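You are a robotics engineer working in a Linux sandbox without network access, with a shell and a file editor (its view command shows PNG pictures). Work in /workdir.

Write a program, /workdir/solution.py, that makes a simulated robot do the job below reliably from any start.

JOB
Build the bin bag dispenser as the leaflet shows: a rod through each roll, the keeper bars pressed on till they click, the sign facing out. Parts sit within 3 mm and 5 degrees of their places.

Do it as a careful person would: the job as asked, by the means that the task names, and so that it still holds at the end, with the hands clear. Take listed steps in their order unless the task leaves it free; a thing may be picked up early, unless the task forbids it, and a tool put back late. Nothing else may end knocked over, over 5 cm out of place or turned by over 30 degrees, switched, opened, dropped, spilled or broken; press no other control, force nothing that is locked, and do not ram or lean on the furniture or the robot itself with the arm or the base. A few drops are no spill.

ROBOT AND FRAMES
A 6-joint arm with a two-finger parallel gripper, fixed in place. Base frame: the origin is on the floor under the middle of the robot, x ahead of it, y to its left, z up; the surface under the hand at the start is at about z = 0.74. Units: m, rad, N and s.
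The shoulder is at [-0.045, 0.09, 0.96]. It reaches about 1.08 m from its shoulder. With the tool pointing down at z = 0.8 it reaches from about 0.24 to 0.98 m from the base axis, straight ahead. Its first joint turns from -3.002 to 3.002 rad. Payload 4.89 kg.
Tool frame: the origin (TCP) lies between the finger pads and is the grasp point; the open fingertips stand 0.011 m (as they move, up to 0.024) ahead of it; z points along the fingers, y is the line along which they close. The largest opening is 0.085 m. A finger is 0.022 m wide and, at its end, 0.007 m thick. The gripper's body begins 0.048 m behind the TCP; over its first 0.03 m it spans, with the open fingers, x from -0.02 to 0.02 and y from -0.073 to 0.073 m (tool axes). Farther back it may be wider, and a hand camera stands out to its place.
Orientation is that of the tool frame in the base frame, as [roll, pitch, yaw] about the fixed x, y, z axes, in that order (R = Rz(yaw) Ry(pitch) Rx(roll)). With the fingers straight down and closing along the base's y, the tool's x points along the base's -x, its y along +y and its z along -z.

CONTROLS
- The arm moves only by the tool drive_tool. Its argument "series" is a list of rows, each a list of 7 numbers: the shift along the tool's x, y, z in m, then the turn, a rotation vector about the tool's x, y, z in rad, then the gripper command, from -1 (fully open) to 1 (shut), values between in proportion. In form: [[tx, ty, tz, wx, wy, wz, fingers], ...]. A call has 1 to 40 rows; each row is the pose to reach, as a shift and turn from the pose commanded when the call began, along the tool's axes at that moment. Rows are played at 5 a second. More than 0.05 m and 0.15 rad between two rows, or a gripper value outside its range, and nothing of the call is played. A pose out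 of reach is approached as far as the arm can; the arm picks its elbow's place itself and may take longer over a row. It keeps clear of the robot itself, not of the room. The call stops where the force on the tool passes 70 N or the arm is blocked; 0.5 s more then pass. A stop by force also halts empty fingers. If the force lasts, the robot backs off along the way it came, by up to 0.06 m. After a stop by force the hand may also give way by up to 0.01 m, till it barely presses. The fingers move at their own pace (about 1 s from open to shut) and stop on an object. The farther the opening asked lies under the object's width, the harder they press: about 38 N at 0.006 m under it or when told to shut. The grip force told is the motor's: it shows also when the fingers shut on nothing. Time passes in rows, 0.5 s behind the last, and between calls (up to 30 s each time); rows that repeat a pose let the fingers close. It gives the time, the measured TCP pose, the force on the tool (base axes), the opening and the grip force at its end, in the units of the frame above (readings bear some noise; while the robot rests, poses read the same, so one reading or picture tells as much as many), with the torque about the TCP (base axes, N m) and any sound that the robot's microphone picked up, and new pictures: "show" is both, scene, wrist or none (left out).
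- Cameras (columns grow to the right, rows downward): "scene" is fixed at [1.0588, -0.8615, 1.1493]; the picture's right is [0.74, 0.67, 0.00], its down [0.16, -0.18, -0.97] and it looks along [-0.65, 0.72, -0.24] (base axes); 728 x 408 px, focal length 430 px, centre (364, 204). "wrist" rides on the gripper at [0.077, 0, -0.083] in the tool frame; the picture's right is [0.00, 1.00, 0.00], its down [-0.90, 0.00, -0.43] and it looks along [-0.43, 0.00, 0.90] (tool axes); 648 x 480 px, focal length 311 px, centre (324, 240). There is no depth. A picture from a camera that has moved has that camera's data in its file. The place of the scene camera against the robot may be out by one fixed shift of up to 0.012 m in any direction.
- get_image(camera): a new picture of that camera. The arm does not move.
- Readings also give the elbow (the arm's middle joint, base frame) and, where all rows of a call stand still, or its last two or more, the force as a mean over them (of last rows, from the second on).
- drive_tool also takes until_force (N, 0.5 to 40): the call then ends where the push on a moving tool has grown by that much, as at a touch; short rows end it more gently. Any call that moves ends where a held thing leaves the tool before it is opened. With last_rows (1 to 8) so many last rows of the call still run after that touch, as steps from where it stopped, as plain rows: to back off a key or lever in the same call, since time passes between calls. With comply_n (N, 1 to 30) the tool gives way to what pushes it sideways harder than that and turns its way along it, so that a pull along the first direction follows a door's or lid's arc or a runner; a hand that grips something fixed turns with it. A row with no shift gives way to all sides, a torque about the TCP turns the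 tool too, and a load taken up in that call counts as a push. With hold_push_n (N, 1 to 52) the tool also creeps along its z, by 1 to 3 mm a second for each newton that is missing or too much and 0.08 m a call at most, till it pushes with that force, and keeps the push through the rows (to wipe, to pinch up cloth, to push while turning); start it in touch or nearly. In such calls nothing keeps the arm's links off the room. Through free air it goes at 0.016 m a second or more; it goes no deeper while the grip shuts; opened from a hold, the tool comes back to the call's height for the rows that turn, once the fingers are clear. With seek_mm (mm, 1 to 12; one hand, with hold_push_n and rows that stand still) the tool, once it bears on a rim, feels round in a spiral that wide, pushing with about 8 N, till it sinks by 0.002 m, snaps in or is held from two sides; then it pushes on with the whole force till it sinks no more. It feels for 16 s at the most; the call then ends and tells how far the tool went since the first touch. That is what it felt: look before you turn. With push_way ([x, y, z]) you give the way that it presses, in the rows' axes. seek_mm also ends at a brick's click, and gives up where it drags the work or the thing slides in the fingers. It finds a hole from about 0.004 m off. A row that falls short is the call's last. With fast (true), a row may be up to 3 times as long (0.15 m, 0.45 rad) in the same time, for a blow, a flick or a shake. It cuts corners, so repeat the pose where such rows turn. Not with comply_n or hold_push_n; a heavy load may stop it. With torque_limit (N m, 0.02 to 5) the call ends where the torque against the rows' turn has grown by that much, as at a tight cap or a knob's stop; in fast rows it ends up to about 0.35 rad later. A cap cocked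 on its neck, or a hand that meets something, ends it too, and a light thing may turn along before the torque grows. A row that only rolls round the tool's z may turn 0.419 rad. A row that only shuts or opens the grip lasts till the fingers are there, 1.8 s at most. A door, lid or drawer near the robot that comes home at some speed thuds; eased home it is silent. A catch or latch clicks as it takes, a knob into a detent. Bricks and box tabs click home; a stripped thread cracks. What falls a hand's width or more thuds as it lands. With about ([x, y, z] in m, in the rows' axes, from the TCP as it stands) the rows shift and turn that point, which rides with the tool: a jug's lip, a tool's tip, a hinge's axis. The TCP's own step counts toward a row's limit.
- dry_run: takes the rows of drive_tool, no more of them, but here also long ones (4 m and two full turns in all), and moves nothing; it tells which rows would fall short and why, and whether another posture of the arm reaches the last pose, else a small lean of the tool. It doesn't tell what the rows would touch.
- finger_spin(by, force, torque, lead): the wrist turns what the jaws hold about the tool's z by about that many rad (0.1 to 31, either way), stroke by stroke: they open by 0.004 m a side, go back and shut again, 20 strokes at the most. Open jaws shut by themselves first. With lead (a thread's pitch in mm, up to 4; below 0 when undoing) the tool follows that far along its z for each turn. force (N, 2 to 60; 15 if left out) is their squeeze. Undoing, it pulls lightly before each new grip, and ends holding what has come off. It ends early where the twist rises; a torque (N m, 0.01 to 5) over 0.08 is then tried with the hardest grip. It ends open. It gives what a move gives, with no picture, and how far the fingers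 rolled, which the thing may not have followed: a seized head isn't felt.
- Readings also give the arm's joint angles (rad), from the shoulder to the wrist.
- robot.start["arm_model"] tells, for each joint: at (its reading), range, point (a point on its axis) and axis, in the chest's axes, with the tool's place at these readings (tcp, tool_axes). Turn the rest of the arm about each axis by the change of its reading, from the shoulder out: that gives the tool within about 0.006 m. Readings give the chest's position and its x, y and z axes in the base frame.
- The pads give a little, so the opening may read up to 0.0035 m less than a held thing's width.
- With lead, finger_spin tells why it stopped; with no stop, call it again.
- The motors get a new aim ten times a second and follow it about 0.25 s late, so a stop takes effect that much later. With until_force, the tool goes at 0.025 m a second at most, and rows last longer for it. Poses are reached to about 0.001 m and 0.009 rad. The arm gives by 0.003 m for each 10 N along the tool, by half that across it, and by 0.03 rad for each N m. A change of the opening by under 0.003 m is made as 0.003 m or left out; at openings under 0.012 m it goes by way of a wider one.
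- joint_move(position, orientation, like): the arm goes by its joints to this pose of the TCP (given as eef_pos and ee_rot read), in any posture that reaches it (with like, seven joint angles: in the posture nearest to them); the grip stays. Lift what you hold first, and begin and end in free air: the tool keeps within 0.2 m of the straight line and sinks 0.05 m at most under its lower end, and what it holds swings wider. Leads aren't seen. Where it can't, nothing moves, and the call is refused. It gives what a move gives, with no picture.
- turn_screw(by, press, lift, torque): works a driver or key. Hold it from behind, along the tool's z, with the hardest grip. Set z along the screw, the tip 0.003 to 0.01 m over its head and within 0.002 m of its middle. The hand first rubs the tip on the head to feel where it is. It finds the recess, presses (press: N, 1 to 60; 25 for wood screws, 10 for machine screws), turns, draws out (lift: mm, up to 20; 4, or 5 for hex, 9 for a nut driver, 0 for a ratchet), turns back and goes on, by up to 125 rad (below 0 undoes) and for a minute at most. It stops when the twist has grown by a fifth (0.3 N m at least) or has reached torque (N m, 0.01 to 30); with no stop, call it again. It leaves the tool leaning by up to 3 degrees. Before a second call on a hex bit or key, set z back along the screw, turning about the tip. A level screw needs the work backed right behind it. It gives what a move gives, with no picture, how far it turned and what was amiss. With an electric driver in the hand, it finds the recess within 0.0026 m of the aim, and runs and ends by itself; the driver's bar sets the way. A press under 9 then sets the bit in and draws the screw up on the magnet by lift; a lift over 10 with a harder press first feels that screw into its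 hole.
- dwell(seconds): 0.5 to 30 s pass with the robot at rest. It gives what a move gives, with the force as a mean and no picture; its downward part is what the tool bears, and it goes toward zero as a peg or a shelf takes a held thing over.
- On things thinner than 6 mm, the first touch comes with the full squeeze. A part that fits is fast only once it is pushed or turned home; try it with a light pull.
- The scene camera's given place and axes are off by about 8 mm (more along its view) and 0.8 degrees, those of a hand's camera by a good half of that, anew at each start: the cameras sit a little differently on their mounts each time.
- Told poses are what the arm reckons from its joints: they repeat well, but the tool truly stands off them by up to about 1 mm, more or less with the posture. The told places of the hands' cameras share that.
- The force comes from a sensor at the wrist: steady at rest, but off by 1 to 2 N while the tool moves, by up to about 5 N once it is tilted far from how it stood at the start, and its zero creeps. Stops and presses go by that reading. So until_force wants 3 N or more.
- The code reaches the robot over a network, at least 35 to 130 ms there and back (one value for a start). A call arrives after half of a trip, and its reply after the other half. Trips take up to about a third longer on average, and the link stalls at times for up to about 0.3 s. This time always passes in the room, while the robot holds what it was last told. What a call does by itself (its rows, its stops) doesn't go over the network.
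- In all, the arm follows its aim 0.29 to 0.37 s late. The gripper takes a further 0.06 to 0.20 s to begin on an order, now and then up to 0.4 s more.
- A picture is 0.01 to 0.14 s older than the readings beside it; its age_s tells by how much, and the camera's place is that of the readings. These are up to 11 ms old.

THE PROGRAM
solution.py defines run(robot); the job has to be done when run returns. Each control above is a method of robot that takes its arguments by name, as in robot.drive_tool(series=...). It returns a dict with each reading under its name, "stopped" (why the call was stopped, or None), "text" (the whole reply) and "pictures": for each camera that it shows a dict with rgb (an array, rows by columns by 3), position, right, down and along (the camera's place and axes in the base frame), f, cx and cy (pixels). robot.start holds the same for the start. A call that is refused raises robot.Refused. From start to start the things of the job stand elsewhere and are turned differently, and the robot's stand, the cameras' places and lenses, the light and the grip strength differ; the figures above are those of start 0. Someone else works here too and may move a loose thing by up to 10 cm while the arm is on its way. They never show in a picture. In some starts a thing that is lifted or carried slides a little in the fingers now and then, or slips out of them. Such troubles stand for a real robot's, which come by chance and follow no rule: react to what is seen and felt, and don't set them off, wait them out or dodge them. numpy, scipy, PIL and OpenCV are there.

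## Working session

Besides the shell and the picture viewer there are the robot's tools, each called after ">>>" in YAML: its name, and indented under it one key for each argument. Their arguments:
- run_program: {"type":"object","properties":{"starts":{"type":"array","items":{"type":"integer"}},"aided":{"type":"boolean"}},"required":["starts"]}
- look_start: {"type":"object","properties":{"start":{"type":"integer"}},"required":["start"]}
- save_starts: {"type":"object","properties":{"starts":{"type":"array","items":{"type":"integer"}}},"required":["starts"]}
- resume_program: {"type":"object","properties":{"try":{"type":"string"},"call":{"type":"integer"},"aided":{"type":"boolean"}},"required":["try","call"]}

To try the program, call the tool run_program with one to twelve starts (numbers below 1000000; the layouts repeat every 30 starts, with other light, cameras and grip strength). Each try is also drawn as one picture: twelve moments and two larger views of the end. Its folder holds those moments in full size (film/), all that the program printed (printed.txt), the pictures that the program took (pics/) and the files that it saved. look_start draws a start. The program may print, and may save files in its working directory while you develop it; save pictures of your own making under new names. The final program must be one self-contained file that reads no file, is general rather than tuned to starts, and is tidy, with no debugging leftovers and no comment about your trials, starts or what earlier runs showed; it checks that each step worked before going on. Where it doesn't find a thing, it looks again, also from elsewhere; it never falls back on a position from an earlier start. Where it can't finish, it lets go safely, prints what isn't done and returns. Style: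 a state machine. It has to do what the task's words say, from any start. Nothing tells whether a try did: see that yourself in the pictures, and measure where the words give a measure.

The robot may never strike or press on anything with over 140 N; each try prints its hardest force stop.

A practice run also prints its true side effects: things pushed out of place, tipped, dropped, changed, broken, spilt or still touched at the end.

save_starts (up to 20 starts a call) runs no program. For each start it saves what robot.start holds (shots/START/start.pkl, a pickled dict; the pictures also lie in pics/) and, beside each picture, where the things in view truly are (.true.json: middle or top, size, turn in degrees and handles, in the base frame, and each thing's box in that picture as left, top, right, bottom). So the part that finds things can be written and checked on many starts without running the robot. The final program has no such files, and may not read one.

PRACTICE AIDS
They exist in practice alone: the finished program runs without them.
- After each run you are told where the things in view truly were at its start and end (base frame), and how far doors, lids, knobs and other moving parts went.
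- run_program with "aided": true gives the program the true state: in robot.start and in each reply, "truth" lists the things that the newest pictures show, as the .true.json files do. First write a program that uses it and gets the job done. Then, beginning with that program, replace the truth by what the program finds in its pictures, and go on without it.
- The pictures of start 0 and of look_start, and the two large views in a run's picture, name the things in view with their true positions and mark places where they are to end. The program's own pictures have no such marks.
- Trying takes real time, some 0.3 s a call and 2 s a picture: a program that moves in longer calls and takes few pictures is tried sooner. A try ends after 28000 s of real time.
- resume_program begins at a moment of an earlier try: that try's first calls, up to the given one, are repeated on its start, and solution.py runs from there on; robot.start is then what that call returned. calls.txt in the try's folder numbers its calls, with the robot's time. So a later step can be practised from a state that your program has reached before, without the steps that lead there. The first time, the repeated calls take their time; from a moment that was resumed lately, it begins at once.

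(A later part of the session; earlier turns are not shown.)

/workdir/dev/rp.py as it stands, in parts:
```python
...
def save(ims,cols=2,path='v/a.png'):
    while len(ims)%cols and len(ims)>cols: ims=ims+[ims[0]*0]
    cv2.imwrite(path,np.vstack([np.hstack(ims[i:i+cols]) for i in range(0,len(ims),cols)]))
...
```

View /workdir/runs/057_start325/film.png

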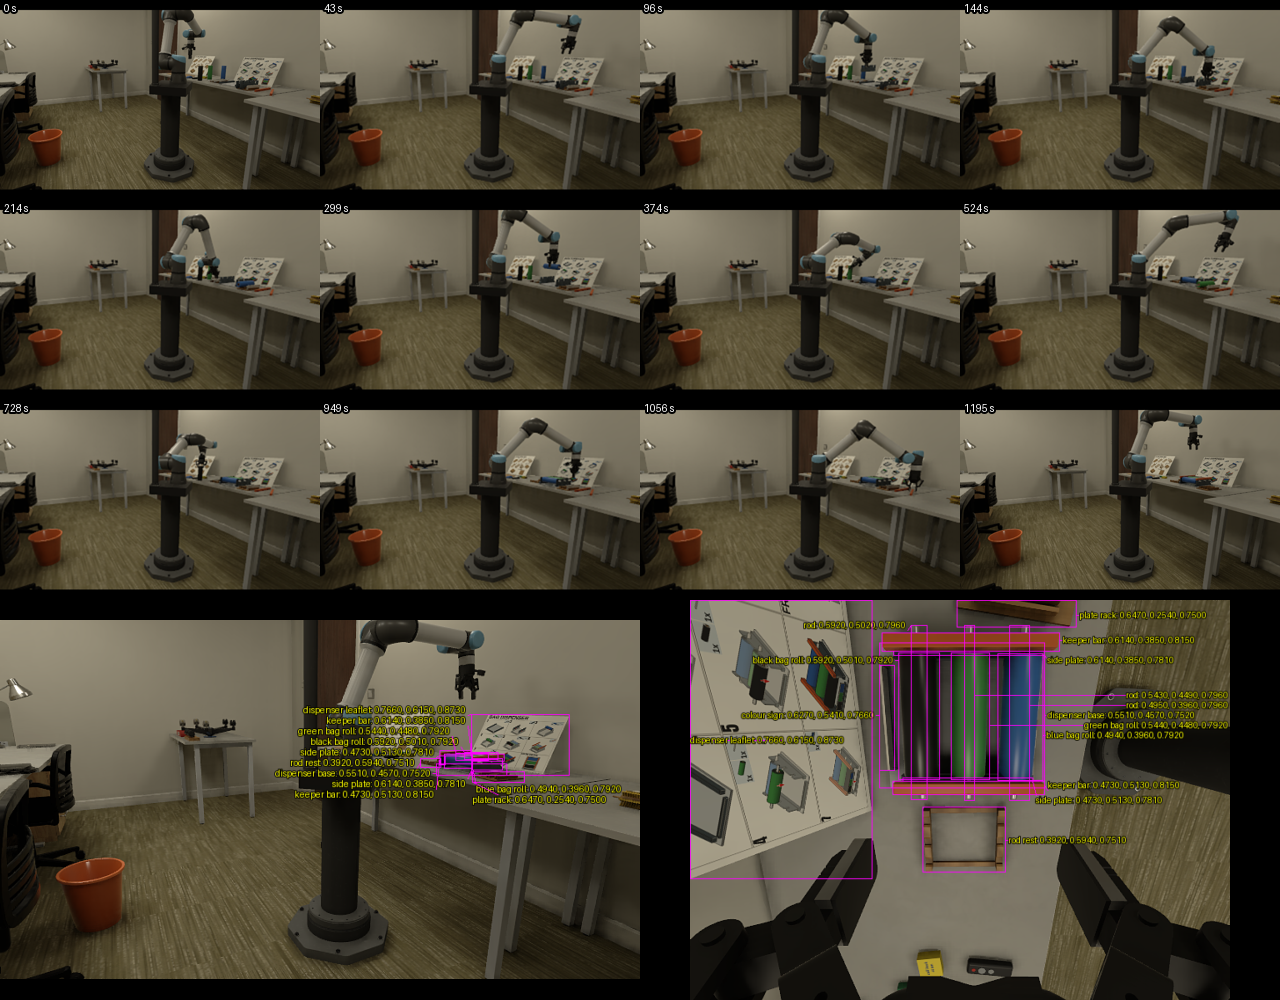

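View /workdir/runs/057_start354/film.png

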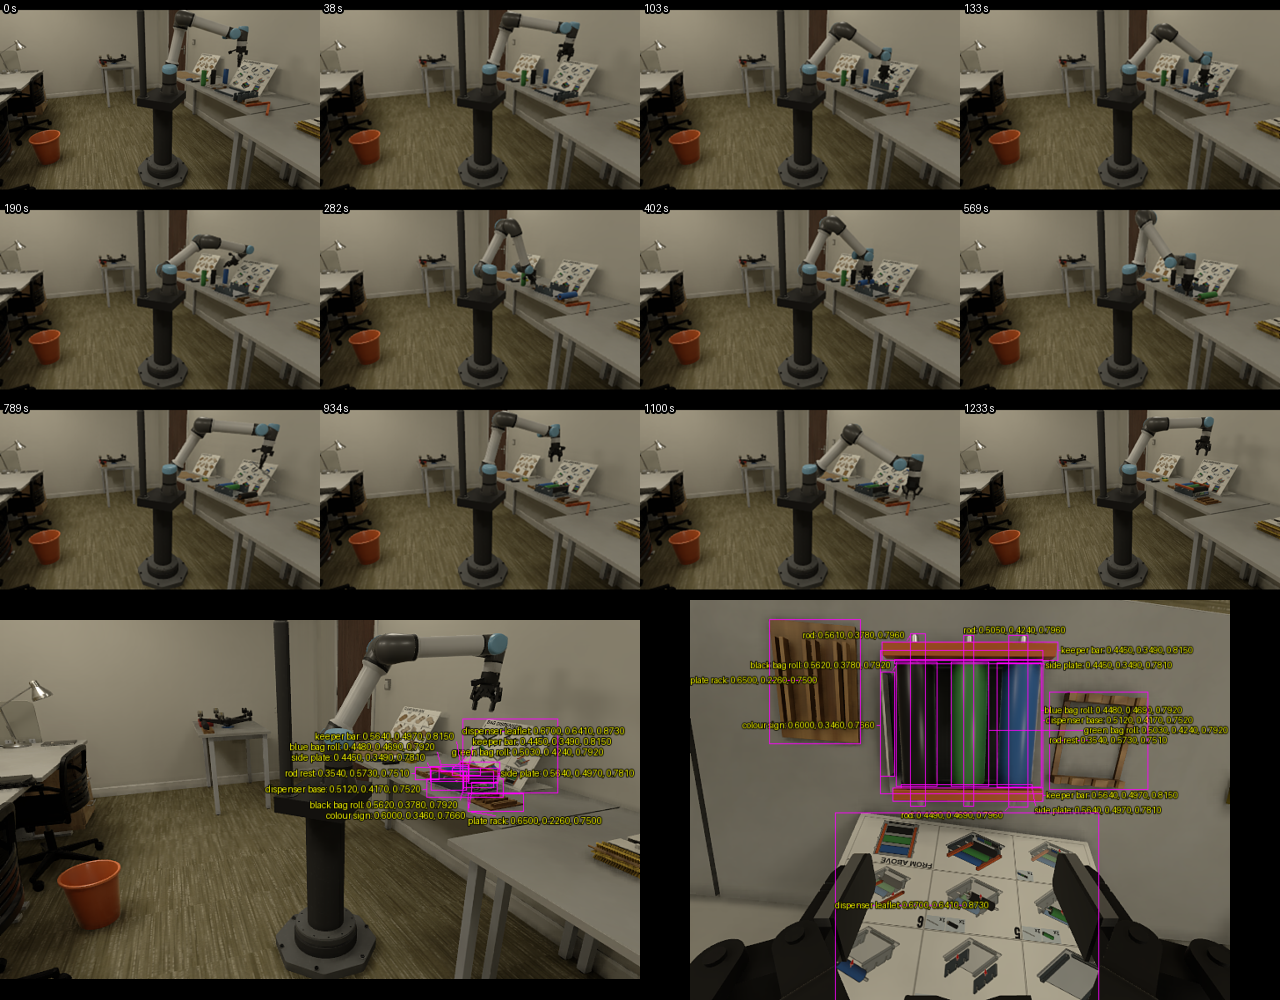

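```bash
cd /workdir && python - <<'EOF'
from PIL import Image, ImageDraw
import glob
runs=sorted(glob.glob('runs/056_start*'))+sorted(glob.glob('runs/057_start*'))
W,H=400,300
sheet=Image.new('RGB',(W*4,H*4))
for i,r in enumerate(runs):
    p=sorted(glob.glob(r+'/pics/*wrist.png'),key=lambda s:int(s.split('/')[-1].split('_')[0]))[-1]
    im=Image.open(p).convert('RGB').crop((124,0,524,300))
    ImageDraw.Draw(im).text((4,4),r[-3:],fill=(255,255,0))
    sheet.paste(im,((i%4)*W,(i//4)*H))
sheet.save('/tmp/final_sheet.png')
EOF
grep -n -i -E "truth|open\(|pickle|imwrite|\.save\(|debug|todo|spy|trial|start [0-9]|sleep" solution.py; echo ---; grep -n "print(" solution.py; echo ---; head -30 solution.py; echo ---; head -5 runs/057_start325/calls.txt; grep -c -i click runs/05[67]_start*/calls.txt; grep -n -i "click" solution.py
```

```text
2136:        if self.first_open(bench.plates):
2138:        if not self.first_open(bench.rolls):
2141:        if roll := self.first_open(bench.rolls):
2150:        if self.first_open(bench.keepers):
2163:    def first_open(self, parts):
2342:        base, plate = self.bench.base, self.first_open(self.bench.plates)
2350:        keeper, plate = self.first_open(self.bench.keepers), self.bare_plate()
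2449:        keeper, opening = self.first_open(self.bench.keepers), KEEPER_H + 0.004
2505:        part = self.first_open(bench.flats)
2575:        bench, arm, roll = self.bench, self.arm, self.first_open(self.bench.rolls)
2657:        bench, arm, roll = self.bench, self.arm, self.first_open(self.bench.rolls)
2700:        roll = self.first_open(self.bench.rolls)
2752:        bench, arm, roll = self.bench, self.arm, self.first_open(self.bench.rolls)
2778:        bench, roll = self.bench, self.first_open(self.bench.rolls)
---
2124:                    print(f"Setback while trying to {state.value}: {setback}.")
2840:            print(f"The hand is not clear: {setback}.")
2843:        print("Not done: " + ", ".join(missing) + "." if missing else "The dispenser is built.")
---
"""Builds the bin bag dispenser: side plates, three rolls on their rods, keeper bars and the sign.

The parts are found by fitting models of them to the hand camera's pictures. A state machine (`Job`) does the
leaflet's steps in their order, checks each by sight, touch or sound, and looks again for whatever has moved or fallen.
"""

import math
from collections import Counter, namedtuple
from enum import Enum
from functools import cached_property, lru_cache
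from itertools import islice, product
from operator import itemgetter

import cv2
import numpy as np
from scipy.ndimage import distance_transform_edt
from scipy.spatial.transform import Rotation

UP = np.array([0.0, 0.0, 1.0])
EYE = np.eye(3)
BOTH_WAYS = (1, -1)


# ---------------------------------------------------------------- geometry

def vec(*values):
    return np.array(values, float)


def unit(v):
---
1 6.1 s drive_tool
2 6.3 s get_image
3 8.7 s drive_tool
4 8.8 s get_image
5 11.3 s drive_tool
runs/056_start316/calls.txt:0
runs/056_start317/calls.txt:0
runs/056_start318/calls.txt:0
runs/056_start319/calls.txt:0
runs/056_start320/calls.txt:0
runs/056_start321/calls.txt:0
runs/056_start322/calls.txt:0
runs/056_start323/calls.txt:0
runs/057_start324/calls.txt:0
runs/057_start325/calls.txt:0
runs/057_start326/calls.txt:0
runs/057_start327/calls.txt:0
runs/057_start328/calls.txt:0
runs/057_start329/calls.txt:0
runs/057_start354/calls.txt:0
runs/057_start357/calls.txt:0
2272:                if self.clicked() or self.is_down(place, entry):
2322:    def clicked(self):
2323:        return any(word in sound for sound in self.arm.sounds for word in ("snap", "click"))
2357:            if not self.clicked():
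2359:        if not self.clicked():
2360:            raise Setback("the keeper bar did not click")
```

View /tmp/final_sheet.png

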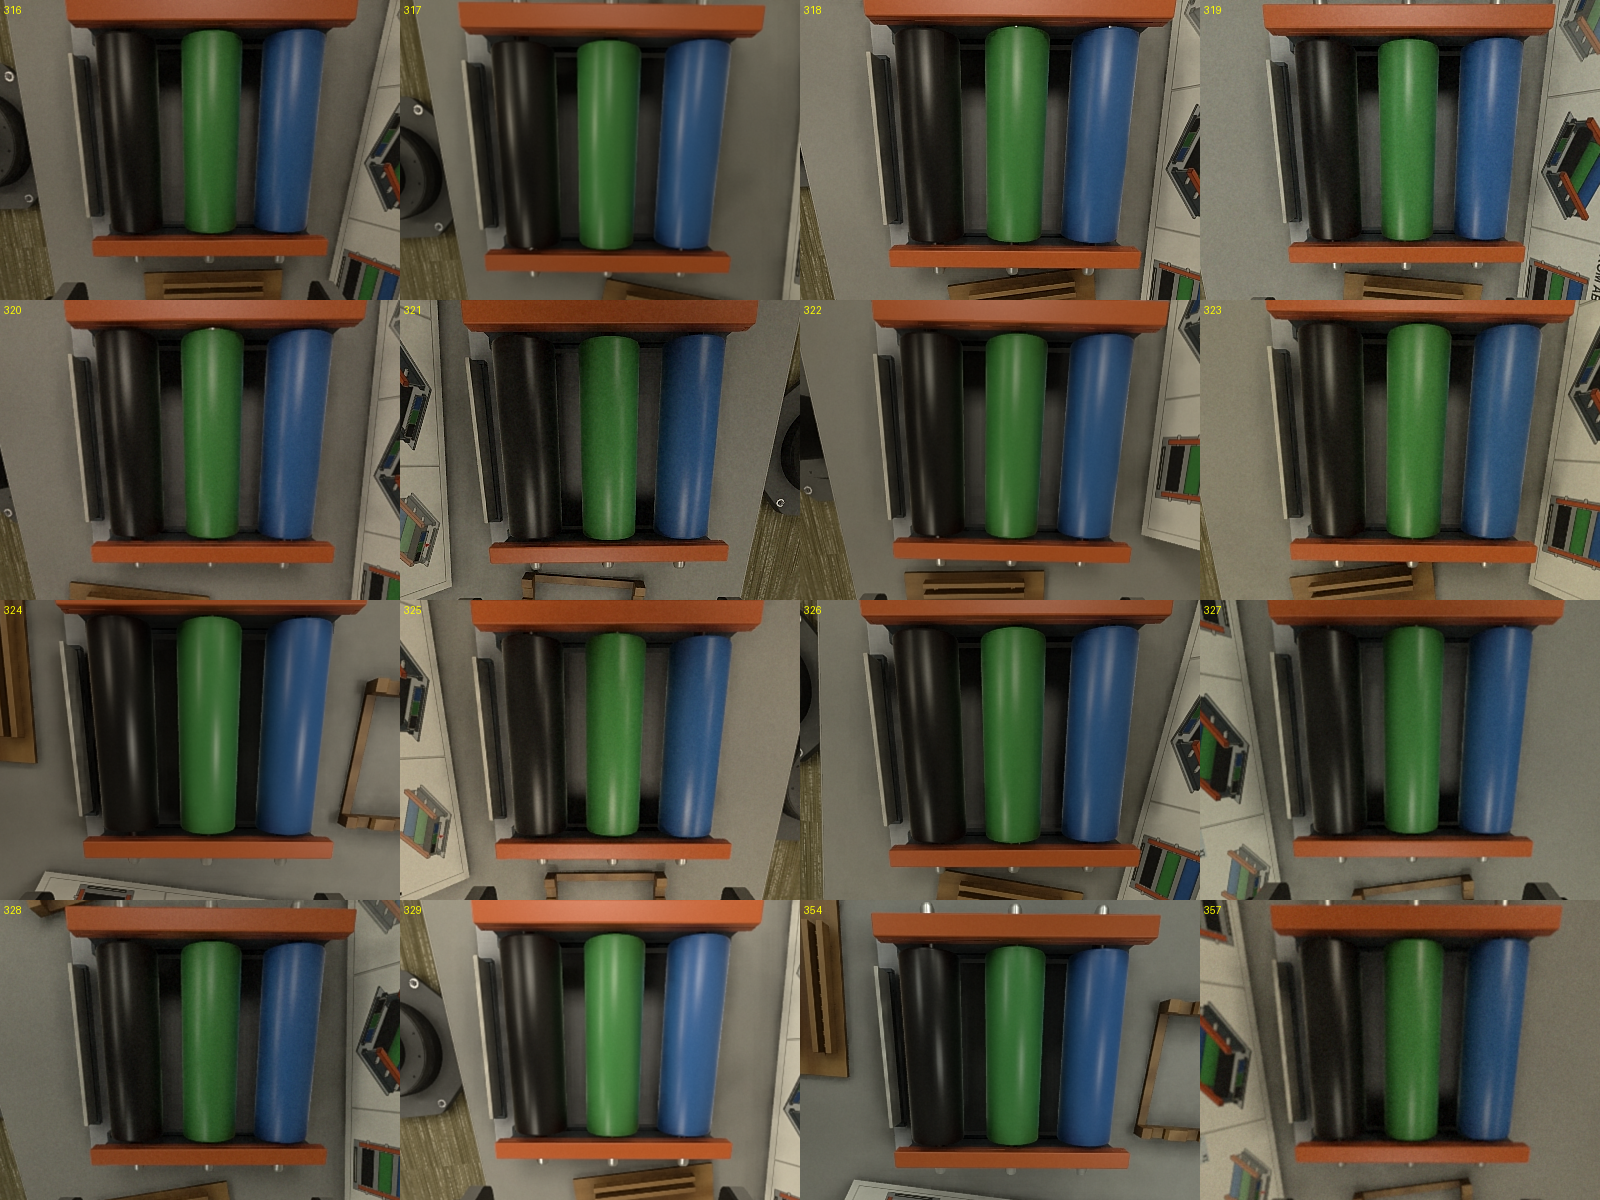

